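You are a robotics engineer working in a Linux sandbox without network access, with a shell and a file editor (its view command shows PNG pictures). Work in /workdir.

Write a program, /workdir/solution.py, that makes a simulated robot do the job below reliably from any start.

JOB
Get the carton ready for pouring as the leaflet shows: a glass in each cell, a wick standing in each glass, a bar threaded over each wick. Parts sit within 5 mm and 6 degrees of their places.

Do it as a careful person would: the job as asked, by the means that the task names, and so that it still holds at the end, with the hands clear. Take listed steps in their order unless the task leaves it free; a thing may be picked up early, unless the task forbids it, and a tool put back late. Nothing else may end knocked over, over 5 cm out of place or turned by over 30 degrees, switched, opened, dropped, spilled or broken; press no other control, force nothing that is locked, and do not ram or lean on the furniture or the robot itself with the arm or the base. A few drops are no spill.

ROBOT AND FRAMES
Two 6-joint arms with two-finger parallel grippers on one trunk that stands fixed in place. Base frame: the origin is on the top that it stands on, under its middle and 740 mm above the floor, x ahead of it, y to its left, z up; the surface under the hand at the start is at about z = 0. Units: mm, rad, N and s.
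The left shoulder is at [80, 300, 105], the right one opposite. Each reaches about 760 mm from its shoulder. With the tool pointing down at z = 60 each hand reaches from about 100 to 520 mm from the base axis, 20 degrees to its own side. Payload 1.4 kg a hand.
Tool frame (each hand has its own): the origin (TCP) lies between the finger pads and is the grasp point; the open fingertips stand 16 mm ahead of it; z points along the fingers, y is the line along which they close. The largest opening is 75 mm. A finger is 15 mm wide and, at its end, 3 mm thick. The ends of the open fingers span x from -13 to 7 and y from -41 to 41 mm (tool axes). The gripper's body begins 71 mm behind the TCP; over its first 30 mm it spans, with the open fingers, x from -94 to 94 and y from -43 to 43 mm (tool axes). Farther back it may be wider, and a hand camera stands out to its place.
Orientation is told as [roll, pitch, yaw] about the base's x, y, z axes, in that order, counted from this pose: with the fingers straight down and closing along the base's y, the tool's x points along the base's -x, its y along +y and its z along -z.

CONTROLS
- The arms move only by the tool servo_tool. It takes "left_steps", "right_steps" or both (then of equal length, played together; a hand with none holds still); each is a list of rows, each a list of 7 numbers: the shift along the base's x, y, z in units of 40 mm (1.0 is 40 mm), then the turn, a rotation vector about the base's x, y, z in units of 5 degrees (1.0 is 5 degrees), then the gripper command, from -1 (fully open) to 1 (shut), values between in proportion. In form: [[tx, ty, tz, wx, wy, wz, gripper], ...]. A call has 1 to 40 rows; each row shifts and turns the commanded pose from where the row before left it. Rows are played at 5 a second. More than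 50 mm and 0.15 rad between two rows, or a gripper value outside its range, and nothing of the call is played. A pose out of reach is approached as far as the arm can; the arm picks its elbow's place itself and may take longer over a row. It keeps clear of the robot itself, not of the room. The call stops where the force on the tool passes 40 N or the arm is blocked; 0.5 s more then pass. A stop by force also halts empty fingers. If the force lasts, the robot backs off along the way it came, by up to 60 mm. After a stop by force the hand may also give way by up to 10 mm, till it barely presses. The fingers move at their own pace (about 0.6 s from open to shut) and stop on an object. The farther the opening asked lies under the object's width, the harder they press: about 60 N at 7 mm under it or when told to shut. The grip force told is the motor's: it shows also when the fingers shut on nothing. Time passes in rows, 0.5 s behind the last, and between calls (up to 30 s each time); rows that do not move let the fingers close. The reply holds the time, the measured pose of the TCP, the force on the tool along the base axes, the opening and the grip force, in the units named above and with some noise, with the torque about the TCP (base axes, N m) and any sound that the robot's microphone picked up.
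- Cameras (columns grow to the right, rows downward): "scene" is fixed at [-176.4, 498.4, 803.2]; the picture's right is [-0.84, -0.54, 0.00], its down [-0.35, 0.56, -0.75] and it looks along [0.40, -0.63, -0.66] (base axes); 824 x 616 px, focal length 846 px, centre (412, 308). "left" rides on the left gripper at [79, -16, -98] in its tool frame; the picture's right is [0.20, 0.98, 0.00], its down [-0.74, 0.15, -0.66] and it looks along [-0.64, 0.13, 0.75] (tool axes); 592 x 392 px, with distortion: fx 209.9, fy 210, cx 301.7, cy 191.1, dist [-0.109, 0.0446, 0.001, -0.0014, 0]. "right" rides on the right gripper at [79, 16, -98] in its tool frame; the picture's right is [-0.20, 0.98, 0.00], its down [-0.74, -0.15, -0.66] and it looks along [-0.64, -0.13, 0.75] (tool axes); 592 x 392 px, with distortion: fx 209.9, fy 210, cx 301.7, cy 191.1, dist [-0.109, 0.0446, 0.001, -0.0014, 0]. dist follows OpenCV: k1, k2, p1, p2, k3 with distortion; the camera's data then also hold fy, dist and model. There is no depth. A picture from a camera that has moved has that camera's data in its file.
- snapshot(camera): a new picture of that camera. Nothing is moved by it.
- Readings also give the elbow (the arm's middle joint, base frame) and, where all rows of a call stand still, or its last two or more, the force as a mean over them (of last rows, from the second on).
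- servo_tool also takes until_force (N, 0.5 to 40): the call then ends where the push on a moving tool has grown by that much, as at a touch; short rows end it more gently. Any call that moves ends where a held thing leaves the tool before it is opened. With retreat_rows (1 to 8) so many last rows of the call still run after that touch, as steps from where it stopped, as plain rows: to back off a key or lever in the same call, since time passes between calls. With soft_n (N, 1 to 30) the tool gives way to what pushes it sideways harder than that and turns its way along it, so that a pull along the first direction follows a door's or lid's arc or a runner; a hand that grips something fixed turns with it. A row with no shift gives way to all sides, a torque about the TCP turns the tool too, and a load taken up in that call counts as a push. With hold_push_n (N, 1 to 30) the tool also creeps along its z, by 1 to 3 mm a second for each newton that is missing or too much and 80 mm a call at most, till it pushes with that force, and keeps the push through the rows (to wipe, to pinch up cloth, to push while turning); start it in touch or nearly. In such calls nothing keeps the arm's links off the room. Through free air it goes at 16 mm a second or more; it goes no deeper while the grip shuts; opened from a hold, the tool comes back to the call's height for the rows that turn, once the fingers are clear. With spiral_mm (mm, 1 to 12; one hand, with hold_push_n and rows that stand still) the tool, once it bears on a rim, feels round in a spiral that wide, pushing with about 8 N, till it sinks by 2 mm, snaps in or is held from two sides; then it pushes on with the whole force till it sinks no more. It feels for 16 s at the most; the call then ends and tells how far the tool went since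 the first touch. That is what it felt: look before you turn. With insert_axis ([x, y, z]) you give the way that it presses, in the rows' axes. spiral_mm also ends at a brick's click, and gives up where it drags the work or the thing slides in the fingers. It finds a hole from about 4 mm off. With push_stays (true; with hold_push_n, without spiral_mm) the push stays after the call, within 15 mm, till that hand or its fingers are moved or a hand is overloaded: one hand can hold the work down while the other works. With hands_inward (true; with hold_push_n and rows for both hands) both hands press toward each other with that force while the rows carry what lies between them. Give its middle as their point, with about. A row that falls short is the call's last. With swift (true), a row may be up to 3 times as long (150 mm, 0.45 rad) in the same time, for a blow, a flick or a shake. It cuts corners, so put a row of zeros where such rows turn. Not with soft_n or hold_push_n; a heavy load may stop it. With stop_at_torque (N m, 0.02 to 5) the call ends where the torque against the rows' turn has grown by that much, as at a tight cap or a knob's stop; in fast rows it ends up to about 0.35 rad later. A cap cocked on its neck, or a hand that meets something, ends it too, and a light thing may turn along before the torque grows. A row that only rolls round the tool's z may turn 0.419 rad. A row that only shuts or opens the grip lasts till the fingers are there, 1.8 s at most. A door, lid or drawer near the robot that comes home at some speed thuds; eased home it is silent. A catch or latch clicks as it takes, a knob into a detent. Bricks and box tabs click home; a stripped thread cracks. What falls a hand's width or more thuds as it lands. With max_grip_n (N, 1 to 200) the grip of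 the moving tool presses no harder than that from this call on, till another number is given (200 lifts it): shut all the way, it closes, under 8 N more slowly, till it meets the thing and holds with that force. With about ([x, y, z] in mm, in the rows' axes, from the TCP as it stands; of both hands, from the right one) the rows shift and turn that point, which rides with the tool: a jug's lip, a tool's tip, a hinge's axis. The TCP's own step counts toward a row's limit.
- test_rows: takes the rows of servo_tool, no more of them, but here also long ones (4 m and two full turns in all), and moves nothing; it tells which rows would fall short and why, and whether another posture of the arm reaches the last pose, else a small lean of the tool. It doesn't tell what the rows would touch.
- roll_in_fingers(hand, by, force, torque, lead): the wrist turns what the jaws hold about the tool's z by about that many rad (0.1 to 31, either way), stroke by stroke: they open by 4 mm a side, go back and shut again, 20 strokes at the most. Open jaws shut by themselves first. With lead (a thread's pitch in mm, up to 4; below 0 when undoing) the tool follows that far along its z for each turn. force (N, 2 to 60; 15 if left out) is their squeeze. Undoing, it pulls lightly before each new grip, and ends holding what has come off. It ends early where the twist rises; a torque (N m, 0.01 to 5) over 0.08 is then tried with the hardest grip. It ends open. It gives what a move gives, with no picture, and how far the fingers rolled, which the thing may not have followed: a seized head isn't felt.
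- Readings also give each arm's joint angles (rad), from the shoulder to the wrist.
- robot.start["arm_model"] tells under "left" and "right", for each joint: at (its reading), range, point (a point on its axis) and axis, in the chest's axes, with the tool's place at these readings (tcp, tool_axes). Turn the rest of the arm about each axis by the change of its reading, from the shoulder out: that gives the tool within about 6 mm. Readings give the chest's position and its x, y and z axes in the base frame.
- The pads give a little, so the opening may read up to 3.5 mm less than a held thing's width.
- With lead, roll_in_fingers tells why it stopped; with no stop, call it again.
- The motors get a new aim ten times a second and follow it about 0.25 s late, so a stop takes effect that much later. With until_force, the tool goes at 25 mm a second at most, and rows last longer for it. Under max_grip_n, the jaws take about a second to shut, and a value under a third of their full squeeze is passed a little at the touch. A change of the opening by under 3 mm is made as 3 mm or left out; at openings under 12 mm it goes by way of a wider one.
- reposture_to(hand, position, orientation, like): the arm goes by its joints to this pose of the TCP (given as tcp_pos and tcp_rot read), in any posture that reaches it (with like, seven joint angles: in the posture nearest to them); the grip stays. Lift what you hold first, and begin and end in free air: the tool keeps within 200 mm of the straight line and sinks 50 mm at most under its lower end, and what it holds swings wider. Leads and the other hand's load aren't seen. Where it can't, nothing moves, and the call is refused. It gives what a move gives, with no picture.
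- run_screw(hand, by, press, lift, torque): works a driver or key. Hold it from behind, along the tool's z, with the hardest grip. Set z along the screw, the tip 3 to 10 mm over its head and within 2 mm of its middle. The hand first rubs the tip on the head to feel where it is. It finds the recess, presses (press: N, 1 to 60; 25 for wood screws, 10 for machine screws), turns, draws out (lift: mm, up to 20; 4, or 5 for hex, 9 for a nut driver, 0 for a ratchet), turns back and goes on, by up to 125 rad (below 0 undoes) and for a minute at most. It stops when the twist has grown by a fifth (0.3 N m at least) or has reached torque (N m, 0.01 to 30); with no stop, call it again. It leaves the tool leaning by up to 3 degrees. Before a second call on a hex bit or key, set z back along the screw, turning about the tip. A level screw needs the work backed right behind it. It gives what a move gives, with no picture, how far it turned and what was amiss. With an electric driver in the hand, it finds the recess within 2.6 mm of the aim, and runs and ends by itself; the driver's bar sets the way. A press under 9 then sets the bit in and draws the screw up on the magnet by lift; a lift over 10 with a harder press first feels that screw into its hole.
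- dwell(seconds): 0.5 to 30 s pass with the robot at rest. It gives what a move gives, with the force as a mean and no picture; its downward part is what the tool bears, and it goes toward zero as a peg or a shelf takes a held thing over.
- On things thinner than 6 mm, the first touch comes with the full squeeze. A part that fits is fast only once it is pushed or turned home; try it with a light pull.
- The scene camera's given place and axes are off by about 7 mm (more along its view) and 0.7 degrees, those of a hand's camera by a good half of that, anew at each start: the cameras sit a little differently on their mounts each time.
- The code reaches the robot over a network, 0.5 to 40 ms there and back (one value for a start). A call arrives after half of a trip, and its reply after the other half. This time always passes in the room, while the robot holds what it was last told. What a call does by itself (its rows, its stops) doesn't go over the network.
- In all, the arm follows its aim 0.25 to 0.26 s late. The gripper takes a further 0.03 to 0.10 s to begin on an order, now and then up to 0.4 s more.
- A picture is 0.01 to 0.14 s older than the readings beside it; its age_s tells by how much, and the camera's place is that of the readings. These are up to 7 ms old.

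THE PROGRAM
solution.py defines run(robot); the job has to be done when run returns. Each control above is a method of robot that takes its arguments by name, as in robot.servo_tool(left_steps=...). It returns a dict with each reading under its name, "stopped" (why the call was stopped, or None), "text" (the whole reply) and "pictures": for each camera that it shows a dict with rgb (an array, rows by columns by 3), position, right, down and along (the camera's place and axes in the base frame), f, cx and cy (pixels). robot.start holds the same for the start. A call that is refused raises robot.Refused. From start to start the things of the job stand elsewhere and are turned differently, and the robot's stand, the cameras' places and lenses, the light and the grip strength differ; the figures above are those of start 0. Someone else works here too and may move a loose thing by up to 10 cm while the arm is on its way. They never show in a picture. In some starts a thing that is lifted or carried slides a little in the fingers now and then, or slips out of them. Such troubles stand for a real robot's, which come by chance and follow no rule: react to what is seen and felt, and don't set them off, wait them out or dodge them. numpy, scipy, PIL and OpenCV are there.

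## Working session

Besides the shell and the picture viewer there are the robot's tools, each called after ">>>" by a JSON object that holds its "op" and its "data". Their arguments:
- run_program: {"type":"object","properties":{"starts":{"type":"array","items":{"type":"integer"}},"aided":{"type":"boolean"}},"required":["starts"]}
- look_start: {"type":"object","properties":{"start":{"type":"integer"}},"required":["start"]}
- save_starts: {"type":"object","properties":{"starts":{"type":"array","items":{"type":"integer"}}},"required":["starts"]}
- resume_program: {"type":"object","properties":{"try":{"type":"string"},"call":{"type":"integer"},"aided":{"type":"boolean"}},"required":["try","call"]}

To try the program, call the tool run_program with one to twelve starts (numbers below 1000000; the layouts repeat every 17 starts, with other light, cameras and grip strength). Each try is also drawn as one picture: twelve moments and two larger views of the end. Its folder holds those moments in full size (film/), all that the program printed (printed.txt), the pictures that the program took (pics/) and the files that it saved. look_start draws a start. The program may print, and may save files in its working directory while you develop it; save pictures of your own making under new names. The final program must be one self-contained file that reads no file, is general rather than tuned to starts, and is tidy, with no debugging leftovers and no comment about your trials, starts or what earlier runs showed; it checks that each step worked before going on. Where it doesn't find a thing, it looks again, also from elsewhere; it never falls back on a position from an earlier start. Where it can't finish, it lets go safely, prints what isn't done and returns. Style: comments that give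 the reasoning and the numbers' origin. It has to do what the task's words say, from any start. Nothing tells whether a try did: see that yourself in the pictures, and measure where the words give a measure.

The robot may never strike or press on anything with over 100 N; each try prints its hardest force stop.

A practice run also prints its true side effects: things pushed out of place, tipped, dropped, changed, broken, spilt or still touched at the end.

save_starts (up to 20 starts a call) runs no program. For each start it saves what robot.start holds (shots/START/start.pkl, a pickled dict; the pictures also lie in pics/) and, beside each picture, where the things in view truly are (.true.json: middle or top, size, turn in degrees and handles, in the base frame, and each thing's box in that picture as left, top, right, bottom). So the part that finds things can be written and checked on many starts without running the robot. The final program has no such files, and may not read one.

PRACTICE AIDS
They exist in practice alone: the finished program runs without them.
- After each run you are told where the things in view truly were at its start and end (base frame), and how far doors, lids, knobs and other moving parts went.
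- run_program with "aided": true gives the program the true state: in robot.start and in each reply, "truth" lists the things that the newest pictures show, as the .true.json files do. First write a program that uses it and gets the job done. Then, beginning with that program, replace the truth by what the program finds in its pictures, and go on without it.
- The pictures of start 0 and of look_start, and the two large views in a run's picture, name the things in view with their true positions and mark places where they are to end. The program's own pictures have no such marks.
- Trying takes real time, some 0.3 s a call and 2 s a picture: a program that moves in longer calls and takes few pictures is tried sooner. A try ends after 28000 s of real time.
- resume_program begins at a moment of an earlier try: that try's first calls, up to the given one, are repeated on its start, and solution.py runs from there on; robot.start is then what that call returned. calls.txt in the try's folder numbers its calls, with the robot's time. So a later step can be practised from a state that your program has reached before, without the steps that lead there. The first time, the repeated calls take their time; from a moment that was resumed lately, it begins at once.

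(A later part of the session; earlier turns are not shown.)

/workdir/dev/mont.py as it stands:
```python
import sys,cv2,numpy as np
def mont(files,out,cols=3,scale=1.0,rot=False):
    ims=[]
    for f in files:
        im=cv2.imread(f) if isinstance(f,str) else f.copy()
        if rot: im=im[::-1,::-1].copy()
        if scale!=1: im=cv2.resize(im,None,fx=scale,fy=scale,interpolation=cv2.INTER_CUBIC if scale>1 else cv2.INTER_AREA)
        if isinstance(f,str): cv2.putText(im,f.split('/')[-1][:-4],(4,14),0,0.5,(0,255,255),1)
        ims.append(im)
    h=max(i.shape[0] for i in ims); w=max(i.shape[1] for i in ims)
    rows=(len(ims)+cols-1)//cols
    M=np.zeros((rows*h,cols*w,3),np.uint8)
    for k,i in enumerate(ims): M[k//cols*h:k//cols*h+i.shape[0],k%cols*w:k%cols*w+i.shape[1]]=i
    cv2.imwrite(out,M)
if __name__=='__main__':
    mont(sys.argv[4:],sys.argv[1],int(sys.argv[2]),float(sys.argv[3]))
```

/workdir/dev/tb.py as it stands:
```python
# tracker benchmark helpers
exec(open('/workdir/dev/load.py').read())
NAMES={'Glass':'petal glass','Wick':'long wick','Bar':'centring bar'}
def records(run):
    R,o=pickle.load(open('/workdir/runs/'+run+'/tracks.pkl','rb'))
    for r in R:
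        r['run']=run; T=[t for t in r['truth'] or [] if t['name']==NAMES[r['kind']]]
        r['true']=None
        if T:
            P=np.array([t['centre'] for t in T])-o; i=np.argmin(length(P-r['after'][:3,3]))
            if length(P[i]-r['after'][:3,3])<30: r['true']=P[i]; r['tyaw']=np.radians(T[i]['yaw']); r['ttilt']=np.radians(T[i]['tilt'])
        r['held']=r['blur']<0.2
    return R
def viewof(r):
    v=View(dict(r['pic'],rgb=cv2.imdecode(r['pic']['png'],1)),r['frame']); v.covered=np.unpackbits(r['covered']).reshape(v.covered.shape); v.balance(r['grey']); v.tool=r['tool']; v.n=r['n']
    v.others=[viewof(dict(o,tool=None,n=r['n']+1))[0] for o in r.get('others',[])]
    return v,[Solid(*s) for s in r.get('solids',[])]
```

```bash
cd /workdir && cat src/40_arm.py
```

```text
# ------------------------------------------------------------------------------------------------
# The arms
# ------------------------------------------------------------------------------------------------

JOINTS = [0, 1, 3, 4, 5, 6]                 # the third of the seven readings is no joint
WIDEST = 75.0
TOOL_DOWN = np.diag([-1.0, 1.0, -1.0])

# A finger is a triangular plate, triangulated from its own camera at several openings.  By the
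# tool's z: the x of its back edge, and its thickness at its front edge, which is at x = 7.2.
FINGER_Z = [-60, -49, -37, -22.5, -14, -4.5, 4, 10, 15.7]
FINGER_BACK = [-85, -70, -56, -40, -32, -23.3, -15.3, -10, -5]
FINGER_THICKNESS = [25, 20.4, 15.5, 9.6, 6.6, 4.7, 3.3, 2.5, 2]
FINGER_FRONT = 7.2


def finger_points(gap, side, spacing=7.0, top=-60):
    points = []
    for z in np.arange(FINGER_Z[-1], top - 1, -spacing):
        back, thickness = np.interp(z, FINGER_Z, FINGER_BACK), np.interp(z, FINGER_Z, FINGER_THICKNESS)
        across = np.linspace(back, FINGER_FRONT, 2 + int((FINGER_FRONT - back) / (2 * spacing)))
        points.append(grid(across, side * (gap / 2 + np.array([0, thickness])), [z]))
    return np.concatenate(points)


def finger_edges(gap):
    """The fingers' outline as their camera sees it: front outer edge, back inner edge and tip."""
    parts = []
    for side in (-1, 1):
        z = np.arange(-46, 11, 2.0)
        outer = np.stack([FINGER_FRONT + 0 * z, side * (gap / 2 + np.interp(z, FINGER_Z, FINGER_THICKNESS)), z], 1)
        z = np.arange(-15, 11, 1.2)
        inner = np.stack([np.interp(z, FINGER_Z, FINGER_BACK), side * (gap / 2 + np.interp(z, [-17, 4], [1.4, 0.4])), z], 1)
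        tip = grid([5.2], side * (gap / 2 + np.linspace(0.9, 1.3, 6)), [15.2])
        parts += [Edges(outer, np.gradient(outer, axis=0), side * Y, "light"),
                  Edges(inner, np.gradient(inner, axis=0), -side * Y, "light"), Edges(tip, Y, X + Z, "light")]
    return Edges.join(parts)


# The error model of an arm: (name, expected values, standard deviations), as found by fitting it
# to some hundred located pictures.
#   base     step of the whole arm, on top of the scene camera's idea of it
#   zero     offsets of the joints' readings
#   mount    step of the camera on the hand, in tool axes
#   sag      give of the joints per N m of weight
#   lean     play of the joints that the weight takes up
#   play     play of the joints that a change of direction takes up
ERRORS = [("base", [0, 0, -1, 0, -0.014, 0], [22, 18, 4, 0.006, 0.007, 0.025]),
          ("zero", [0] * 6, [0.01, 0.008, 0.02, 0.05, 0.025, 0.03]),
          ("mount", [0] * 6, [3.5, 3.5, 3.5, 0.006, 0.006, 0.006]),
          ("sag", [0, 0.0008, 0.001, 0.009, 0.01, 0], [1e-5, 0.0004, 0.002, 0.004, 0.004, 1e-5]),
          ("lean", [0, 0, 0, 0.004, 0.001, 0], [1e-5, 0.001, 1e-5, 0.005, 0.002, 1e-5]),
          ("play", [0.0027, 0.001, 0.001, 0.0013, 0.0023, 0.005], [0.001, 0.0007, 0.001, 0.001, 0.0015, 0.005])]
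EXPECTED_ERRORS = np.concatenate([row[1] for row in ERRORS])
ERROR_DEVIATIONS = np.concatenate([row[2] for row in ERRORS])
# What that model leaves unexplained in each joint.
JOINT_SCATTER = np.array([1.0, 0.7, 0.7, 1.0, 1.5, 2.5]) * 1e-3
# Rough masses (kg) of the links from the upper arm on; the fitted sag sets their scale.
LINK_MASSES = np.array([0.7, 1.0, 0.5, 0.4, 0.7])
# How far the command must lead each joint before it slides, and how far off it then comes to rest.
FRICTION = np.array([5.5, 16, 13, 11.5, 9, 9]) * 1e-3
LANDING_SCATTER = 2.5e-3


class Linkage:
    """Where an arm's tool truly is at given joint readings, learnt from located pictures."""

    def __init__(self, start, side, base):
        model = start["arm_model"][side]
        chest = frame_of(place=start["chest position"])
        self.zero_at = np.array(model["at"])[JOINTS]
        self.limits = np.array(model["range"])[JOINTS].T
        self.points = carried(chest, np.array(model["point"])[JOINTS])
        self.axes = unit(np.array(model["axis"])[JOINTS])
        self.tool = chest @ axes_frame(model["tool_axes"], model["tcp"])
        picture = start["pictures"][side]
        camera = axes_frame([picture[name] for name in ("right", "down", "along")], picture["position"])
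        self.given_mount = inverse(self.tool) @ camera
        self.given_base = base
        self.expected, self.prior = EXPECTED_ERRORS.copy(), np.diag(ERROR_DEVIATIONS ** 2)
        self.errors, self.doubt = self.expected, self.prior
        self.fixes = {}         # by joint readings: those, the slack, the camera's frame and its information

    def forget(self):
        self.errors, self.doubt, self.fixes = self.expected, self.prior, {}

    @property
    def base(self):
        """The robot's base in the board's frame, as this arm has it."""
        foot = frame_of(place=self.points[0])
        return self.given_base @ stepped(foot, self.errors[:6]) @ inverse(foot)

    @property
    def mount(self):
        return stepped(self.given_mount, self.errors[12:18])

    @property
    def play(self):
        return np.maximum(self.errors[30:], 1e-3)

    def chain(self, joints, base=np.eye(4)):
        """The tool's frame, and a point and the axis of each joint, for a faultless arm."""
        angles = joints - self.zero_at
        rotations = turn(angles[..., None] * self.axes)
        links = frame_of(rotations, self.points - np.einsum("...jab,jb->...ja", rotations, self.points))
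        frame, points, axes = np.broadcast_to(base, angles.shape[:-1] + (4, 4)), [], []
        for j in range(6):
            points.append(frame[..., :3, :3] @ self.points[j] + frame[..., :3, 3])
            axes.append(frame[..., :3, :3] @ self.axes[j])
            frame = frame @ links[..., j, :, :]
        return frame @ self.tool, np.stack(points, -2), np.stack(axes, -2)

    def joint_terms(self, joints, slack):
        """What sag, lean and play are multiplied with; slack is -1 to 1, by the way last turned."""
        tool, points, axes = self.chain(joints)
        hand = carried(tool, np.array([[-40.0, 0, -85]]))
        centres = np.concatenate([(points[..., 1:5, :] + points[..., 2:, :]) / 2, hand], -2)
        # Joint j bears the links from its own on.
        weights = np.triu(np.ones((6, 5)), -1) * LINK_MASSES * 9.81e-3
        lever = weights @ centres - weights.sum(1)[:, None] * points
        torque = (np.cross(lever, -Z) * axes).sum(-1)
        return torque, np.tanh(torque / 0.03), -slack + 0 * torque

    def true_chain(self, joints, slack=0):
        zero, sag, lean, play = self.errors[6:12], *self.errors[18:].reshape(3, 6)
        torque, side, lag = self.joint_terms(joints, slack)
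        return self.chain(joints + zero + sag * torque + lean * side + play * lag, self.base)

    @staticmethod
    def effects(points, axes, place):
        """The step at `place` per rad of each joint, as columns."""
        return np.swapaxes(np.concatenate([np.cross(axes, place[..., None, :] - points), axes], -1), -1, -2)

    def camera(self, joints, slack):
        """The camera's frame, its step per unit of each error, and the covariance of the rest."""
        tool, points, axes = self.true_chain(joints, slack)
        frame = tool @ self.mount
        effects = self.effects(points, axes, frame[..., :3, 3])
        whole = np.zeros(effects.shape)
        whole[..., :3, :3] = whole[..., 3:, 3:] = self.given_base[:3, :3]
        lever = frame[..., None, :3, 3] - points[..., :1, :]
        whole[..., :3, 3:] = np.swapaxes(np.cross(self.given_base[:3, :3].T, lever), -1, -2)
        mount = np.zeros(effects.shape)
        mount[..., :3, :3] = mount[..., 3:, 3:] = tool[..., :3, :3]
        terms = [effects * term[..., None, :] for term in self.joint_terms(joints, slack)]
        rest = (effects * JOINT_SCATTER ** 2) @ np.swapaxes(effects, -1, -2) + spread_of(0.25, 0.0007)
        return frame, np.concatenate([whole, effects, mount] + terms, -1), rest

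    def learn(self):
        """Fits the error model to all fixes; one that disagrees with the rest loses its weight."""
        joints, slack, seen, information = map(np.array, zip(*self.fixes.values()))
        prior = np.linalg.inv(self.prior)
        for _ in range(3):
            frames, effects, rest = self.camera(joints, slack)
            weights = information - information @ np.linalg.solve(information + np.linalg.inv(rest), information)
            misses = step_between(frames, seen)
            squares = np.einsum("ni,nij,nj->n", misses, weights, misses)
            weights /= 1 + squares[:, None, None] / (3 * max(np.median(squares), 6))
            self.doubt = np.linalg.inv(prior + np.einsum("nia,nib->ab", effects, weights @ effects))
            pull = prior @ (self.expected - self.errors) + np.einsum("nia,nij,nj->a", effects, weights, misses)
            self.errors = self.errors + self.doubt @ pull

    def solve(self, frames, seed=None):
        """Joint readings that bring the tool to these frames, and how far (rad) they stay from the
        joints' ends; that is negative where a frame is out of reach."""
        if seed is None:
            # Elbow up, hand down, and the arm turned toward the frame.
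            way = (inverse(self.base) @ frames)[..., :3, 3] - self.points[0]
            seed = np.zeros(frames.shape[:-2] + (6,)) + [0, 0.3, 1.6, 0.9, np.pi / 2, 0]
            seed[..., 0] = np.arctan2(way[..., 1], way[..., 0]) * np.sign(self.axes[0, 2])
        joints = seed + np.zeros(frames.shape[:-2] + (6,))
        scale = np.array([1, 1, 1, 200, 200, 200])     # a rad weighs as much as 200 mm
        for _ in range(20):
            tool, points, axes = self.true_chain(joints)
            miss = step_between(tool, frames) * scale
            if np.abs(miss).max() < 0.02:
                break
            effects = self.effects(points, axes, tool[..., :3, 3]) * scale[:, None]
            back = np.swapaxes(effects, -1, -2)
            step = np.linalg.solve(back @ effects + 100 * np.eye(6), back @ miss[..., None])[..., 0]
            step /= np.maximum(np.abs(step).max(-1, keepdims=True) / 0.5, 1)
            joints = np.clip(joints + step, *self.limits)
        return joints, np.where(length(miss) < 0.5, self.room(joints), -1.0)

    def room(self, joints):
        """How far (rad) the joints are from their ends.

        The true stops lie 0.035 rad beyond the told range, less the reading's offset.  The arm is
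        straight at an elbow reading of 0.3; near that, a few mm of error in its reach make the
        elbow and wrist truly stand far from where they are read.
        """
        low, high = self.limits + [[-0.035], [0.035]] - self.errors[6:12]
        room = np.minimum(joints - np.maximum(low, self.limits[0]), np.minimum(high, self.limits[1]) - joints)
        bend = np.maximum(joints[..., 2] - 0.3, 0.01)
        return np.min([room.min(-1), bend - 0.28, high[3] - joints[..., 3] - 0.03 / bend], 0)


class Arm:
    """One arm with its gripper and camera: its state, and moves that allow for its friction."""

    def __init__(self, robot, side, base):
        self.robot, self.side = robot, side
        self.linkage = Linkage(robot.start, side, base)
        self.joints, self.slack = self.linkage.zero_at.copy(), np.zeros(6)
        self.read(robot.start)
        self.aim = self.linkage.chain(self.joints)[0]       # the pose last commanded
        self.lead = np.array([-FRICTION, FRICTION])         # for turning down, and up
        self.grip = -1.0
        self.held = None                                    # the part in the fingers,
        self.hold = None                                    # its frame in the tool's,
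        self.anchor = None                                  # and that frame's prior (with covariance)
        self.grey = (70, 70, 70)
        self.last_fix = None
        self.fingers_seen = False
        self.lens = View(robot.start["pictures"][side], np.eye(4))
        self.cover_hand(self.lens, inverse(self.linkage.mount), WIDEST)

    def read(self, reply):
        """Takes the joints from a reply; they are rounded to 0.1 degrees, the TCP is finer."""
        joints = np.array(reply[self.side + "_joint angles"])[JOINTS]
        told = frame_of(Rotation.from_euler("xyz", reply[self.side + "_tcp_rot"]).as_matrix() @ TOOL_DOWN,
                        reply[self.side + "_tcp_pos"])
        tool, points, axes = self.linkage.chain(joints)
        weight = 6e-4 / np.array([0.1] * 3 + [8e-4] * 3)
        effects = self.linkage.effects(points, axes, tool[:3, 3]) * weight[:, None]
        joints += np.linalg.solve(effects.T @ effects + np.eye(6), effects.T @ (step_between(tool, told) * weight))
        self.slack = np.clip(self.slack + (joints - self.joints) / self.linkage.play, -1, 1)
        self.joints, self.gap = joints, reply[self.side + "_finger_gap"]

    def correction(self, place):
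        """What the last picture showed beyond the error model; it holds near where it was taken."""
        if self.last_fix is None:
            return np.eye(4)
        modelled, seen = self.last_fix
        trust = np.exp(-(length(place - modelled[:3, 3]) / 120) ** 2)
        return stepped(modelled, trust * step_between(modelled, seen)) @ inverse(modelled)

    @property
    def tool(self):
        frame = self.linkage.true_chain(self.joints, self.slack)[0]
        return self.correction(frame[:3, 3]) @ frame

    def solve(self, frames):
        """Like Linkage.solve, for frames near the present one."""
        place = frames.reshape(-1, 4, 4)[-1, :3, 3]
        return self.linkage.solve(inverse(self.correction(place)) @ frames, self.joints)

    def send(self, rows, **options):
        try:
            reply = self.robot.servo_tool(**{self.side + "_steps": rows}, **options)
        except self.robot.Refused as refusal:
            raise Trouble(f"the {self.side} arm refused to move: {refusal}") from None
        self.read(reply)
        if reply["stopped"]:
            # After a stop the controller commands the measured pose.
            self.aim = self.linkage.chain(self.joints)[0]
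            raise Trouble(f"the {self.side} arm {reply['stopped']}")

    def play_rows(self, commands):
        """Plays these joint commands, one a row; rows too long for the controller are split."""
        rows, aims = [], [self.aim]
        for frame in self.linkage.chain(np.array(commands))[0]:
            step = step_between(aims[-1], frame)
            parts = int(max(length(step[:3]) / 48, length(step[3:]) / 0.145)) + 1
            row = np.concatenate([step[:3] / 40, np.degrees(step[3:]) / 5]) / parts
            rows += [row.tolist() + [self.grip]] * parts
            aims += list(stepped(aims[-1], np.outer(np.arange(1, parts + 1) / parts, step)))
        for first in range(0, len(rows), 40):
            self.send(rows[first:first + 40])
            self.aim = aims[min(first + 40, len(rows))]

    def follow(self, path, pace):
        """Goes through these joint readings at about `pace` mm a row.

        A joint sticks until its command leads it by its friction.  So each joint that has to turn
        gets that lead at once, and loses it again at the end, so that it does not creep on.
        """
        knots = np.vstack([self.joints, path])
        tools = self.linkage.chain(knots)[0]
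        spans = np.maximum(length(np.diff(tools[:, :3, 3], axis=0)), 250 * np.abs(np.diff(knots, axis=0)).max(1))
        marks = np.concatenate([[0], np.cumsum(spans + 1e-6)])
        # Half speed in the first and last row eases the start and the stop.
        speeds = np.ones(int(marks[-1] / pace) + 2)
        speeds[[0, -1]] = 0.5
        times = np.concatenate([[0], np.cumsum(speeds)]) / speeds.sum() * marks[-1]
        wanted = np.stack([np.interp(times, marks, column) for column in knots.T], 1)
        ways = np.sign(np.diff(wanted, axis=0)) * (np.ptp(wanted, axis=0) > 1e-3)
        ways = np.vstack([ways[:1], ways, ways[-1:], 0 * ways[-1:]])
        wanted = np.vstack([wanted, wanted[-1], wanted[-1]])
        self.play_rows(wanted + self.lead.mean(0) + ways * np.diff(self.lead, axis=0) / 2)
        # The friction changes with the posture; what each joint fell short tells how.
        for j in np.flatnonzero(ways[-2]):
            self.lead[int(ways[-2, j] > 0), j] += 0.3 * np.clip(wanted[-1, j] - self.joints[j], -0.012, 0.012)

    def glide(self, goal, pace=6):
        """Moves the tool to a frame near by, along a straight line."""
        start = self.tool
        step = step_between(start, goal)
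        shares = np.linspace(0, 1, 2 + int(length(step[:3]) / 10))[1:]
        path, room = self.solve(stepped(start, np.outer(shares, step)))
        if room.min() < 0:
            raise Trouble(f"the {self.side} arm cannot reach there")
        self.follow(path, pace)

    def miss(self, goal, limits, point):
        """The step from a point of the tool to where it is in the goal frame, in multiples of the
        limits (level, in height, and in angle), and the largest of the three."""
        at = frame_of(place=point)
        miss = step_between(self.tool @ at, goal @ at) / np.repeat(limits, [2, 1, 3])
        return miss, max(length(miss[:2]), abs(miss[2]), length(miss[3:]))

    def settle(self, goal, limits, point=np.zeros(3)):
        """Brings a point of the tool to where it is in the goal frame, within the limits if it can.

        Every joint that moves comes to rest a little off, so each try turns only those that help
        more than that.
        """
        if self.miss(goal, (5, 5, 0.08), point)[1] > 1:
            self.glide(goal)
        scale = 1 / np.repeat(limits, [2, 1, 3])
        for _ in range(6):
            miss, worst = self.miss(goal, limits, point)
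            if worst < 1:
                return
            at, (_, points, axes) = self.tool @ frame_of(place=point), self.linkage.true_chain(self.joints, self.slack)
            effects = self.linkage.effects(points, axes, at[:3, 3]) * scale[:, None]
            choices = []
            for moving in list(itertools.product((False, True), repeat=6))[1:]:
                chosen, step = effects[:, list(moving)], np.zeros(6)
                step[list(moving)] = np.linalg.lstsq(chosen, miss, rcond=None)[0]
                cost = length(miss - effects @ step) ** 2 + (chosen ** 2).sum() * (0.5 * LANDING_SCATTER) ** 2
                choices.append((cost, step))
            step = min(choices, key=lambda choice: choice[0])[1]
            # A joint that reverses has to cross its play before the link follows.
            step += (np.sign(step) - self.slack) * self.linkage.play * (step != 0)
            self.follow([self.joints + step], 4)

    def lower(self, height, point):
        """Brings a point of the tool to this height by the shoulder alone.

        The other joints stay stuck, and near the shoulder's height its arc is all but plumb, so
        this is the truest way down that the arm has.
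        """
        place, (_, points, axes) = carried(self.tool, point[None])[0], self.linkage.true_chain(self.joints)
        rise = self.linkage.effects(points, axes, place)[2, 1]
        self.follow([self.joints + np.eye(6)[1] * (height - place[2]) / rise], 3)

    def open_to(self, gap, **options):
        """Works the fingers, and waits till they have come to rest."""
        grip = float(np.clip(1 - 2 * gap / WIDEST, -1, 1))
        if grip != self.grip:
            self.grip = grip
            for _ in range(4):
                before = self.gap
                self.send([[0] * 6 + [grip]], **options)
                if min(abs(self.gap - before), abs(self.gap - gap)) < 0.6:
                    break

    def body(self, joints, gap):
        """Balls (centres and radii) that enclose the hand, wrist and forearm at these readings."""
        tool, points, _ = self.linkage.true_chain(joints)
        camera = self.linkage.mount[:3, 3]
        fingers = np.concatenate([finger_points(gap, side) for side in (-1, 1)])
        # The slide under the fingers is 100 x 125 mm when open; the camera is a 20 mm cube on a rod.
        slide = grid(np.linspace(-82, -4, 5), np.linspace(-1, 1, 6) * max(38, gap / 2 + 14), [-70, -90])
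        rod = np.linspace(camera + [6, 0, -7], [-15, 0, -135], 6)
        motor = grid([-44], [0], [-120, -150, -180])
        forearm = points[..., 3:4, :] + np.linspace(0, 1, 6)[:, None] * (points[..., 2:3, :] - points[..., 3:4, :])
        centres = [carried(tool, np.concatenate([fingers, slide, rod, motor])), points[..., 4:5, :], forearm]
        # All but the fingers are padded by 4 mm.
        radii = np.repeat([0, 17, 22, 13, 40, 42, 46], [len(fingers), len(slide), 1, 5, 3, 1, 6])
        return np.concatenate(centres, -2), radii

    @property
    def shoulder(self):
        return self.linkage.true_chain(self.joints)[1][1]

    @property
    def column(self):
        """The arm's foot with the shoulder on it."""
        return Solid(self.linkage.base @ frame_of(place=self.linkage.points[0] * [1, 1, 0] + 75 * Z), (75, 52, 52), True)

    @property
    def solids(self):
        """The whole arm, roughly; the fingers come last."""
        tool, points, _ = self.linkage.true_chain(self.joints)
        links = [Solid(frame_of(turn(np.arccos(unit(b - a)[2]) * unit(np.cross(Z, b - a))), (a + b) / 2),
                       (length(b - a) / 2 + 50, 60, 60), True) for a, b in (points[1:3], points[2:4])]
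        return [self.column, *links, Solid(tool @ frame_of(place=(0, 0, -130)), (95, 66, 70)),
                Solid(tool @ frame_of(place=(-30, 0, -22)), (50, 60, 38))]

    def raised(self, tools, height, pivots):
        """These frames lifted and tipped as the shoulder alone would, but with the pivots going straight up.

        The wrist cannot bend enough to point straight down above z = 125; this way it need not.
        """
        way = (pivots - self.shoulder) * [1, 1, 0]
        height = np.asarray(height, float)[..., None]
        tipped = turn(np.cross(way, Z) * height / length(way)[..., None] ** 2)
        return frame_of(tipped, pivots + height * Z) @ frame_of(place=-pivots) @ tools

    def snapshot(self):
        """A new view from this hand, at the frame that the error model expects."""
        picture = self.robot.snapshot(camera=self.side)["pictures"][self.side]
        view = View(picture, self.linkage.camera(self.joints, self.slack)[0])
        view.joints, view.slack, view.gap = self.joints.copy(), self.slack.copy(), self.gap
        return view

    def cover_hand(self, view, tool, gap):
        view.covered[:] = 0
        # Until the fingers have been seen, the camera's 4 mm doubt shifts them by up to 14 px.
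        margin = 2 if self.fingers_seen else 14
        for side in (-1, 1):
            for top, bottom in ((-15, 16), (-60, -12)):
                points = finger_points(gap, side, 3.0, top)
                view.cover(carried(tool, points[points[:, 2] < bottom]), margin)
        view.cover(carried(tool, grid([-94, 4], [-66, 66], [-57, -100])), margin)

    def locate(self, view, solids):
        """Locates one of this hand's views on the board, and learns from it; tells what share of the edges it found."""
        linkage = self.linkage
        view.frame, effects, rest = linkage.camera(view.joints, view.slack)
        self.cover_hand(view, view.frame @ inverse(linkage.mount), view.gap)
        grey = board_grey(view)
        self.grey = self.grey if grey is None else grey
        view.balance(self.grey)
        fit = locate_camera(view, effects @ linkage.doubt @ effects.T + 2 * rest, solids)
        if view.located:
            linkage.fixes[view.joints.tobytes()] = view.joints, view.slack, fit.unbiased, fit.information
            linkage.learn()
        view.tool = view.frame @ inverse(linkage.mount)
        self.last_fix = (linkage.true_chain(view.joints, view.slack)[0], view.tool) if view.located else None
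        return fit.share

    def calibrate(self, views, solids):
        """Learns the arm's errors afresh from views of the open hand; tells if they then all agree with the board.

        While the errors are unknown, the first view may snap to the wrong edges and lead the others
        astray; then they find some 60 % of their edges instead of 75 to 90.  So each is tried first.
        """
        def agreement(first, rounds=1):
            self.linkage.forget()
            return np.mean([self.locate(view, solids) for view in views[first:] + views[:first] + views * (rounds - 1)])

        if not self.fingers_seen:
            self.find_fingers(views)
        return agreement(max(range(len(views)), key=agreement), 2) > 0.68 and self.fingers_seen

    def find_fingers(self, views):
        """Measures the camera's place on the hand by the open fingers' outline in these views.

        The fingers are dark and stand still in the picture, so the brightest that each pixel ever
        was shows them against a light ground.
        """
        linkage, view = self.linkage, views[-1]
        kept = view.frame, view.covered, view.channels
        grey = np.max([each.channels["grey"] for each in views], 0)
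        view.channels, view.covered = {"light": np.minimum(grey, 1.8) ** 2.2 / 2.2}, 0 * view.covered
        edges = finger_edges(view.gap)
        dark = cv2.GaussianBlur(np.clip(1.4 - grey, -0.3, 0.3), (0, 0), 1.5)
        spread = np.diag(ERROR_DEVIATIONS[12:18] ** 2)

        def score(steps):
            mounts = inverse(stepped(linkage.given_mount, steps))
            inside, outside = (view.sample(dark, view.pixels(carried(mounts, edges.points + k * unit(edges.high))))
                               for k in (-1.5, 1.5))
            return (inside - outside).sum(1)

        def observe(frame, reach):
            view.frame = frame
            return [view.measure(edges, reach)]

        start = stepped(linkage.given_mount, climb(score, spread))
        fit = Fit(observe, linkage.given_mount, spread, (4, 3, 2, 2), start, camera=True)
        view.frame, view.covered, view.channels = kept
        if fit.share > 0.7:
            linkage.expected[12:18] = step_between(linkage.given_mount, fit.frame)
            linkage.prior[12:18, 12:18] = fit.spread
            self.fingers_seen = True
```

```bash
cd /workdir && cat src/30_board.py dev/build.sh dev/wrap.py dev/rp.py dev/retrack.py dev/stat.py dev/shot.py; ls; ls dev; free -g; df -h . | tail -1
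```

```text
# ------------------------------------------------------------------------------------------------
# The work board and what is fixed on it.  Sizes were measured in the hand cameras' pictures;
# outlines are those of the flat top faces, which bevels make up to 0.8 mm smaller.
# ------------------------------------------------------------------------------------------------

BOARD_TOP = 13.0
MAT = np.array([155.1, 375.5])              # half sizes of the grey face; a 5 mm wooden rim follows
CELLS = [-93.0, -31.0, 31.0, 93.0]          # y of the 51 mm cells' middles
CELL_FLOOR = 16.0
CARTON_TOP = 46.0
RAIL_TOP = 25.0

TABLE = Solid.between((-900, -1200, -50), (900, 1200, 0))
# Behind the table is a wall, and by its far left corner a tall shelf.
WALLS = [Solid.between((365, -1200, 0), (900, 1200, 900)), Solid.between((40, 700, 0), (900, 1200, 900))]
BOARD = Solid.between((-160, -380, -50), (160, 380, BOARD_TOP))
CARTON = Solid.between((-29.2, -122.1, 0), (29.2, 122.1, CARTON_TOP - 0.5))
STOPS = [Solid.between((-40, -87, 0), (40, 87, 20)), Solid.between((-22, -135, 0), (22, 135, 26.5))]
RAILS = [Solid.between((-114, y - 3.2, 0), (114, y + 3.2, RAIL_TOP - 0.8)) for y in (-325.2, -265.2)]

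BOLD_EDGES = Edges.join([Edges.loop(rectangle(-MAT[0], MAT[0], -MAT[1], MAT[1], BOARD_TOP), -1, 6),
                         Edges.loop(rectangle(-29.22, 29.22, -122.15, 122.15, CARTON_TOP), 1, 4)])
ALL_EDGES = Edges.join(
    [BOLD_EDGES]
    + [Edges.loop(rectangle(-25.8, 25.8, max(y - 26.35, -118.8), min(y + 26.35, 118.8), 45.8), -1, 5)
       for y in CELLS]
    + [Edges.loop(rectangle(-114.2, 114.2, y - 3.2, y + 3.2, 24.5), 1, 5) for y in (-325.2, -265.2)]
    + [Edges.line((40.1 * s, -85, 20.4), (40.1 * s, 85, 20.4), -s * X, 5) for s in (-1, 1)]
    + [Edges.line((-22, 135 * s, 26.85), (22, 135 * s, 26.85), -s * Y, 4) for s in (-1, 1)])


def wood_pattern():
    """Points just inside and outside the board's and the carton's outline: 1 on wood, -1 on grey."""
    loops = [(rectangle(-149, 149, -369, 369, BOARD_TOP), 14, -1), (rectangle(-163, 163, -383, 383, 8), 14, 1),
             (rectangle(-22, 22, -116, 116, 44), 6, 1), (rectangle(-52, 52, -146, 146, 20), 8, -1),
             (rectangle(-100, 100, -325, -265, RAIL_TOP), 12, 1), (rectangle(-100, 100, 265, 325, RAIL_TOP), 12, -1)]
    points = [Edges.loop(corners, 1, spacing).points for corners, spacing, _ in loops]
    return np.concatenate(points), np.concatenate([np.full(len(p), loop[2]) for p, loop in zip(points, loops)])


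PATTERN, PATTERN_SIGN = wood_pattern()


def board_grey(view):
    """The colour of the board's grey face in this view, or None if too little of it shows."""
    pixels = view.project(grid(np.linspace(-140, 140, 30), np.linspace(-360, 360, 70), [BOARD_TOP]))
    colours = view.sample(cv2.blur(view.rgb, (5, 5)), pixels[view.shows(pixels)]).astype(float)
    neutral = np.abs(colours[:, :2] - colours[:, 2:]).max(1, initial=0) < 0.1 * colours.sum(1)
    colours = colours[neutral & (colours.sum(1) > 90) & (colours.sum(1) < 400)]
    return np.median(colours, 0) if len(colours) > 40 else None


def pattern_score(view, frames, blur):
    """How well the pattern of wood and grey fits if the camera had each of these frames."""
    # Wood reads 0.3 to 0.45 in its channel, the grey face 0.
    wood = cv2.GaussianBlur(np.clip(view.channels["wood"] / 0.28, 0, 1) - 0.5, (0, 0), blur)
    pixels = view.pixels(carried(inverse(frames), PATTERN))
    return (view.sample(wood, pixels) * view.shows(pixels)) @ PATTERN_SIGN


def locate_camera(view, spread, solids):
    """Fits the view's camera frame to the board's edges; `spread` tells how far off it may be."""
    expected = view.frame

    def observe(frame, reach):
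        view.frame = frame
        # The closely spaced edges would be mistaken for each other in a wide search.
        return [view.measure(BOLD_EDGES if reach > 3 else ALL_EDGES, reach, [CARTON] + solids)]

    start, reaches = None, (4, 3, 2, 2)
    doubt = view.focal[0] * np.sqrt(np.trace(spread[:3, :3]) / view.eye[2] ** 2 + np.trace(spread[3:, 3:]))
    if doubt > 4:
        start = stepped(expected, climb(lambda steps: pattern_score(view, stepped(expected, steps), 2) / 2, spread))
        reaches = (8, 5) + reaches
    fit = Fit(observe, expected, spread, reaches, start, camera=True)
    view.located = fit.count >= 40 and fit.share > 0.55
    view.frame = fit.frame if view.located else expected
    return fit


def find_board(picture):
    """The scene camera's view, located on the board, and the robot's base in the board's frame."""
    given = axes_frame([picture[name] for name in ("right", "down", "along")], picture["position"])
    view = View(picture, given)
    view.balance((70, 70, 70))
    # The board lies somewhere before the robot, with the rack on its right-hand side.
    places = grid(np.arange(200, 520, 14), np.arange(-400, 260, 14), np.radians(np.arange(-40, 41, 4)))
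    boards = spun(places[:, 2], places * [1, 1, 0])
    scores = np.concatenate([pattern_score(view, inverse(part) @ given, 3) for part in np.array_split(boards, 20)])
    view.frame = inverse(boards[np.argmax(scores)]) @ given
    grey = board_grey(view)
    if grey is None:
        raise Trouble("the scene camera does not show the work board")
    view.balance(grey)
    # The board's doubt (12 mm, 2 degrees) swings the camera round it; its own is 7 mm, 0.7 degrees.
    spread = spread_of((12, 12, 1), (0.002, 0.002, 0.035), lever=view.eye) + spread_of(10, 0.012)
    locate_camera(view, spread, [])
    board = given @ inverse(view.frame)
    # The board lies flat, so its middle is slid along the line of sight on to the table.
    sight = board[:3, 3] - given[:3, 3]
    return view, inverse(spun(heading_of(board), board[:3, 3] - sight * board[2, 3] / sight[2]))


#!/bin/sh
# build.sh [dev]
cd /workdir
first=1; : > solution.py
for f in src/*.py; do
  python3 - "$f" >> solution.py <<'PY'
import sys
print(open(sys.argv[1]).read().rstrip()+"\n\n")
PY
done
python3 - <<'PY'
s=open('/workdir/solution.py').read().rstrip()+"\n"; open('/workdir/solution.py','w').write(s)
PY
[ "$1" = dev ] && cat dev/wrap.py >> solution.py
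python3 -m py_compile solution.py && wc -l solution.py


# ---- development wrapper ----
import pickle, time, traceback
np.set_printoptions(precision=1, suppress=True, linewidth=200)
_run = run
TRACE = []
_print = print
def print(*a, **k):
    TRACE.append(' '.join(map(str, a)))
    if not TRACE[-1].startswith(('  ', 'Stock', 'glass [', 'wick [', 'bar [', 'glass to', 'wick to', 'bar to', 'Found')) or '!!' in TRACE[-1]: _print(TRACE[-1][:200])
class Logged:
    def __init__(s, robot):
        s.r = robot; s.start = robot.start; s.Refused = robot.Refused; s.log = [('start', {}, robot.start)]
        s.truth = robot.start.get('truth'); s.clock = 0
    def __getattr__(s, name):
        def call(**k):
            r = getattr(s.r, name)(**k)
            keep = dict(r)
            if r.get('pictures'):
                keep['pictures'] = {c: dict(p, rgb=None, png=cv2.imencode('.png', np.asarray(p['rgb']))[1]) for c, p in r['pictures'].items()}
            s.log.append((name, k, keep)); s.clock = r.get('clock', s.clock)
            if name == 'snapshot': s.truth = (r.get('truth') or []) + (s.truth or [] if k['camera'] == 'scene' else [])
            if r.get('stopped'): print('  !! call', len(s.log) - 1, 'stopped:', r['stopped'])
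            if 'sound' in r and r['sound']: print('  !! call', len(s.log) - 1, 'sound', r['sound'])
            return r
        return call
NAMES = {'glass': 'petal glass', 'wick': 'long wick', 'bar': 'centring bar'}
_fit = Part.track
VERBOSE = True
def fit_logged(self, view, *a, **k):
    self.merits = 0, 0
    before = self.frame.copy(); self.moved = False
    ok = _fit(self, view, *a, **k)
    if VERBOSE:
        T = [t for t in ROBOT.truth or [] if t['name'] == NAMES[str(self)]]
        C = [t for t in (ROBOT.truth or []) + (ROBOT.start.get('truth') or []) if t['name'] == 'pouring carton']
        txt = ''
        if T and C:
            P = np.array([t['centre'] for t in T]) - np.array(C[0]['centre']) * [1, 1, 0]; i = np.argmin(length(P - self.place))
            txt = 'err %s true tilt %d yaw %d' % (self.place - P[i], T[i]['tilt'], T[i]['yaw'])
        TRACE.append('    #%d %s %s %.2f (%.2f %.2f) at %s moved %s tilt %.0f yaw %.0f %s' % (len(ROBOT.log) - 1, self, ('MOVED' if self.moved else 'ok') if ok else 'LOST', self.share, *self.merits, self.place, self.place - before[:3, 3], np.degrees(tilt_of(self.frame)), np.degrees(heading_of(self.frame)), txt))
    return ok
Part.track = fit_logged
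_settle = Arm.settle
def settle_logged(self, goal, limits, point=np.zeros(3)):
    n = len(ROBOT.log); m0 = self.miss(goal, (1, 1, .01), point)[0]
    _settle(self, goal, limits, point)
    m, w = self.miss(goal, limits, point)
    TRACE.append('      settle %s calls %d from %s to %s worst %.1f' % (limits, len(ROBOT.log) - n, m0, self.miss(goal, (1, 1, .01), point)[0], w))
Arm.settle = settle_logged
def run(robot):
    global ROBOT
    ROBOT = Logged(robot); t = time.process_time()
    try: _run(ROBOT)
    except Exception: TRACE.append(traceback.format_exc()); _print(TRACE[-1][-600:])
    finally:
        print('calls', len(ROBOT.log), 'pictures', sum(l[0] == 'snapshot' for l in ROBOT.log), 'clock', ROBOT.clock, 'cpu %.0f' % (time.process_time() - t))
        if 'Replay' not in type(robot).__name__:
            pickle.dump(ROBOT.log, open('log.pkl', 'wb')); open('trace.txt', 'w').write('\n'.join(TRACE) + '\n')
# replay(run,N): replays with the run's own code up to call N; gives G, job
import sys,pickle,os,glob,cv2,numpy as np
sys.path.insert(0,'/workdir/dev'); from mont import mont
class End(BaseException): pass
def replay(run,N,hook=None,L=None):
    d='/workdir/runs/'+run
    G={'__name__':'sol'}; exec(compile(open(d+'/solution.py').read(),'sol','exec'),G)
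    L=L or pickle.load(open(d+'/log.pkl','rb'))
    class Replay:
        class Refused(Exception): pass
        def __init__(s): s.start=L[0][2]; s.i=0
        def __getattr__(s,name):
            def call(**k):
                s.i+=1
                if s.i>N: raise End
                n,kk,r=L[s.i]; assert n==name,(s.i,n,name)
                if r.get('pictures'): r=dict(r,pictures={c:dict(p,rgb=cv2.imdecode(p['png'],1)) for c,p in r['pictures'].items()})
                return r
            return call
    R=Replay(); J=[]; oi=G['Job'].__init__
    def init(self,robot): J.append(self); oi(self,robot)
    G['Job'].__init__=init; G['_print']=lambda *a,**k:None
    if hook: hook(G,R,J)
    try: G['run'](R)
    except End: pass
    return G,J[0],L
# retrack.py run call...: redo the tracks of these calls with the present Part code
exec(open('/workdir/dev/rp.py').read())
S={}; exec(open('/workdir/dev/load.py').read(),S)
run=sys.argv[1]; lo,hi=map(int,sys.argv[2:4])
def hook(G,R,J):
    ot=G['Part'].track
    def track(self,views,slack,solids,*a):
        if lo<=R.i<=hi:
            p=S[type(self).__name__](self.frame.copy()); p.spread=self.spread.copy(); ok=p.track(views,slack,solids,*a)
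            eye=G['carried'](G['inverse'](self.frame),views[0].eye[None])[0]
            new='%s rise %.2f | new %s %s share %.2f merits %s at %s tilt %.0f'%(R.i,G['unit'](eye-[0,0,29])[2],ok,p.moved,p.share,np.round(p.merits,2).tolist(),p.place,np.degrees(G['tilt_of'](p.frame)))
        ok=ot(self,views,slack,solids,*a)
        if lo<=R.i<=hi: print(new,'| old',G['TRACE'][-1].strip()[5:].split(' moved')[0],G['TRACE'][-1].split(' err')[-1])
        return ok
    G['Part'].track=track
replay(run,hi,hook)
# stat.py runs...: errors of the tracks by kind, and the moves that were believed
import sys,re,numpy as np
pat=re.compile(r'#(\d+) (\w+) (\w+) ([\d.]+) \(([\d.]+) ([\d.]+)\) at \[(.*?)\] moved \[(.*?)\] tilt (\d+) yaw (\S+) err \[(.*?)\] true tilt (\d+)')
E={}
for run in sys.argv[1:]:
    for l in open('/workdir/runs/'+run+'/trace.txt'):
        m=pat.search(l)
        if not m: continue
        n,k,st,sh,m0,m1,at,mv,ti,ya,er,tt=m.groups(); at,mv,er=(np.array(x.split(),float) for x in (at,mv,er)); lying=int(ti)>35
        e=np.linalg.norm(er); E.setdefault(k+'L'*lying,[]).append(e)
        if not lying and (st!='ok' or e>2): print(run[4:],n,k,st,sh,m0,m1,'at',at.round(),'mv %.1f err before %.1f after %.1f tilt %s/%s'%(np.linalg.norm(mv),np.linalg.norm(er-mv),e,ti,tt))
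for k,e in E.items(): print(k,len(e),np.percentile(e,[50,90,99]).round(1))
# shot.py run call...: overlays of the tracks made at these calls, by the run's own code
exec(open('/workdir/dev/rp.py').read())
run=sys.argv[1]; N=list(map(int,sys.argv[2:])); IM=[]
def hook(G,R,J):
    ot=G['Part'].track; done=set()
    def track(self,views,slack,solids,*a):
        ok=ot(self,views,slack,solids,*a)
        if R.i in N and R.i not in done:
            done.add(R.i)
            for v in views[:2]:
                size=int(np.clip(130*v.detail(self.place),60,330)); sc=400/size; px=np.round(v.project(self.place))
                rgb=v.rgb[...,::-1].copy(); rgb[v.covered>0]=rgb[v.covered>0]*0.8+[40,0,0]
                im=cv2.resize(cv2.getRectSubPix(rgb,(size+1,size+1),tuple(map(float,px))),None,fx=sc,fy=sc,interpolation=cv2.INTER_CUBIC)
                for e in self.edges(G['carried'](G['inverse'](self.frame),v.eye[None])[0]):
                    e=e.placed(self.frame); pts,sl,found,w,soft=v.measure(e,2,solids)
                    for P,cols in ((e.points,[(255,0,255)]*len(e.points)),(pts,[(0,255,0) if abs(f)<1 and k>.2 else (0,0,255) for f,k in zip(found,w)])):
                        for q,c in zip(v.project(P),cols):
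                            q=(q-px+size/2+.5)*sc-.5; cv2.circle(im,(int(round(q[0])),int(round(q[1]))),1 if c[0] else 2,c,-1)
                cv2.putText(im,str(R.i),(4,16),0,.55,(0,255,255),1); IM.append(im)
        return ok
    G['Part'].track=track
replay(run,max(N),hook)
mont(IM,os.environ.get('OUT','pics/a.png'),4)
__pycache__
dev
pics
runs
shots
solution.py
src
start0
an1.py
an2.py
arm0.py
base0.py
build.sh
c1.py
c2.py
cache.py
cam.py
cap.py
d2.py
dry.py
e1.py
e2.py
e3.py
ed.py
f1.py
f2.py
g1.py
g2.py
g3.py
g4.py
g5.py
g6.py
g7.py
g8.py
kin.py
l1.py
l2.py
load.py
loc.py
mksurv.py
mkviews.py
mont.py
p1.py
p2.py
r1.py
r2.py
r3.py
relog.py
retrack.py
rp.py
s1.py
s2.py
s3.py
s4.py
s5.py
shot.py
sk.py
src_012
src_013
src_014
src_016
stat.py
surv
sv.py
sv1.py
sv2.py
t1.py
t2.py
t3.py
t4.py
t5.py
t6.py
t7.py
t8.py
t9.py
tb.py
tb0.py
tb1.py
tb2.py
tb3.py
tb4.py
tb5.py
trk0.py
tv.py
v1.py
wrap.py
x1.py
x2.py
               total        used        free      shared  buff/cache   available
Mem:               3           0           3           0           0           3
Swap:              0           0           0
/dev/vda        252G  9.9G   72G  13% /
```

```bash
cd /workdir && ls runs | tail -20 && cat dev/tb1.py dev/tb4.py dev/load.py dev/ed.py; ls runs/017_start52; tail -3 runs/017_start52/trace.txt
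```

```text
013_start9
014_start11
014_start12
014_start13
014_start14
014_start16
014_start3
015_start0
016_start20
016_start28
016_start31
016_start33
016_start35
016_start42
017_start38
017_start44
017_start45
017_start47
017_start50
017_start52
# replays the held sequences through the present tracker
exec(open('/workdir/dev/tb.py').read())
def sequences(R):
    S=[]; last=None
    for r in R:
        if r['held']:
            if last is None or not last['held']: S.append([])
            if not (last and last['n']==r['n']): S[-1].append(r)
        last=r
    return S
class FakeArm: pass
def play(seq,views,log=None):
    r=seq[0]; part=globals()[r['kind']](r['before']); hold=inverse(r['tool'])@r['before']
    both=np.kron(np.eye(2),r['tool'][:3,:3]); arm=FakeArm(); arm.held=part; arm.hold=hold; arm.anchor=(hold,both.T@r['spread']@both); arm.gap=np.mean(part.GAPS); out=[]
    job=Job.__new__(Job)
    for r,(v,sol) in zip(seq,views):
        job.look=lambda arm:v; job.overview=lambda arm:(v.others+[v])[0]; job.blinds=lambda p:sol
        try: job.see_held(arm); ok=True
        except Trouble: ok=False
        e=part.place-r['true'] if r['true'] is not None else np.full(3,np.nan)
        out.append((r['kind'],r['run'][9:],r['n'],ok,part.moved,e,tilt_of(part.frame)-r.get('ttilt',np.nan),getattr(part,'merits',(0,0)),part.frame.copy()))
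    return out
DEF={k:v for k,v in globals().items() if k.isupper()}
if __name__=='__main__':
    kinds=sys.argv[1].split(','); runs=sys.argv[2].split(','); variants=sys.argv[3:] or ['pass']
    SS=[s for run in runs for s in sequences(records(run)) if s[0]['kind'] in kinds]; OO={v:[] for v in variants}; TT=dict.fromkeys(variants,0)
    for seq in SS:
        views=[viewof(r) for r in seq]
        for var in variants: globals().update(DEF); exec(var); t=time.time(); OO[var]+=play(seq,views); TT[var]+=time.time()-t
    for var in variants:
        print('==',var,'%.0f ms'%(1e3*TT[var]/len(OO[var])))
        for k in kinds:
            o=[x for x in OO[var] if x[0]==k]; E=np.array([x[5] for x in o]); A=np.degrees([x[6] for x in o])
            print(k,len(o),'lost',sum(not x[3] for x in o),'moved',sum(x[4] for x in o),'mean',np.nanmean(E,0),'rms',np.sqrt(np.nanmean(E**2,0)),'tilt %.1f'%np.sqrt(np.nanmean(A**2)),'bad',(length(E)>1.9).sum())
            if len(variants)==1:
                for x in o:
                    if x[4] or not x[3] or length(x[5])>1.9: print('  ',x[1:5],x[5],'%.0f'%np.degrees(x[6]),'%.2f %.2f'%x[7])
# synthetic slides: perturb the anchor, see whether see_held finds the part again
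__name__='x'; exec(open('/workdir/dev/tb1.py').read())
kinds=sys.argv[1].split(','); runs=sys.argv[2].split(','); variants=sys.argv[3:] or ['pass']
rng=np.random.default_rng(1); OUT={v:[] for v in variants}
for run in runs:
  for seq in sequences(records(run)):
    if seq[0]['kind'] not in kinds: continue
    views=[viewof(r) for r in seq]; globals().update(DEF); ref=play(seq,views)
    for i in rng.permutation(len(seq))[:5]:
        r,x=seq[i],ref[i]
        if not length(x[5])<1.5: continue
        for rep in range(2):
            K=globals()[r['kind']]; hold=inverse(r['tool'])@x[-1]
            st=np.array([rng.normal()*3.5,0,rng.normal()*4.5,rng.normal()*K.SWING[0]/3,rng.uniform(-.17,.17),rng.normal()*K.SWING[2]/3])
            h=frame_of(turn(st[3:]),st[:3])@hold
            both=np.kron(np.eye(2),r['tool'][:3,:3])
            r2=dict(r,before=r['tool']@h,spread=both@spread_of((0.6, 0.8, 0.5), (0.03, 0.015, 0.04))@both.T)
            for var in variants:
                globals().update(DEF); exec(var); y=play([r2,r2],[views[i]]*2)[-1]
                foot=carried(y[-1],K.FOOT[None])[0]-carried(x[-1],K.FOOT[None])[0]
                OUT[var].append((r['kind'],y[3],length(foot),np.degrees(np.arccos(min(1,y[-1][:3,2]@x[-1][:3,2]))),run[9:],r['n'],st,np.round(y[7],2).tolist(),np.round(x[7],2).tolist()))
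for var in variants:
    print('==',var)
    for k in kinds:
        o=[x for x in OUT[var] if x[0]==k]; e=np.array([x[2] for x in o]); ok=np.array([x[1] for x in o])
        print(k,len(o),'lost',(~ok).sum(),'foot err pct50/80/95',np.percentile(e[ok],[50,80,95]),'>2',(e[ok]>2).sum(),'>4',(e[ok]>4).sum(),'ang95 %.1f'%np.percentile([x[3] for x in o if x[1]],95))
        if len(variants)==1:
            for x in o:
                if not x[1] or x[2]>2: print('   ',x[4:6],x[1],'%.1f %.1f'%x[2:4],x[6][:3],np.degrees(x[6][3:]),x[7],x[8])
import sys,pickle,time,json,glob,os
sys.path.insert(0,'/workdir/dev')
for f in sorted(glob.glob('/workdir/src/*.py')):
    exec(compile(open(f).read(),f,'exec'))
np.set_printoptions(precision=1,suppress=True,linewidth=200)
from mont import mont
class Fake:
    def __init__(s,start): s.start=start; s.next=None
    def snapshot(s,camera): return s.next
def cached(run):
    D,things,o=pickle.load(open('/workdir/runs/'+run+'/views.pkl','rb')); V=[]
    for d in D:
        if d['grey'] is None: continue
        v=View(d['pic'],d['frame']); v.covered=d['covered']; v.side=d['side']; v.tool=d['tool']; v.grey=d['grey']; v.balance(v.grey); V.append(v)
    return V,things,o
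RUNS=('003_start0','003_start2','003_start9','003_start11')
def edit(p,*pairs):
    s=open(p).read()
    for a,b in pairs:
        if isinstance(a,tuple):
            i=s.index(a[0]); j=s.index(a[1],i) if a[1] else len(s); s=s[:i]+b+s[j:]
        else:
            assert s.count(a)==1,(p,a,s.count(a)); s=s.replace(a,b)
    open(p,'w').write(s)
calls.txt
film
film.png
log.pkl
pics
printed.txt
solution.py
trace.txt
    #624 bar ok 0.74 (0.69 0.69) at [-0.6 92.5 79.1] moved [-0.2 -0.   0.1] tilt 0 yaw -180 err [0.4 0.5 0.1] true tilt 0 yaw 0
Stock: [('glass', [-0.5, -91.0, 46.0]), ('glass', [-2.3, 90.0, 45.6]), ('glass', [1.0, 31.8, 46.0]), ('glass', [-0.3, -30.8, 45.9]), ('wick', [-2.0, -92.1, 69.2]), ('wick', [0.6, -32.0, 69.1]), ('wick', [0.9, 31.5, 69.6]), ('wick', [-0.6, 93.7, 69.1]), ('bar', [-0.2, -91.8, 79.1]), ('bar', [0.7, -31.2, 79.0]), ('bar', [1.8, 31.3, 79.0]), ('bar', [-0.6, 92.5, 79.1])]
calls 626 pictures 316 clock 813.7 cpu 130
```

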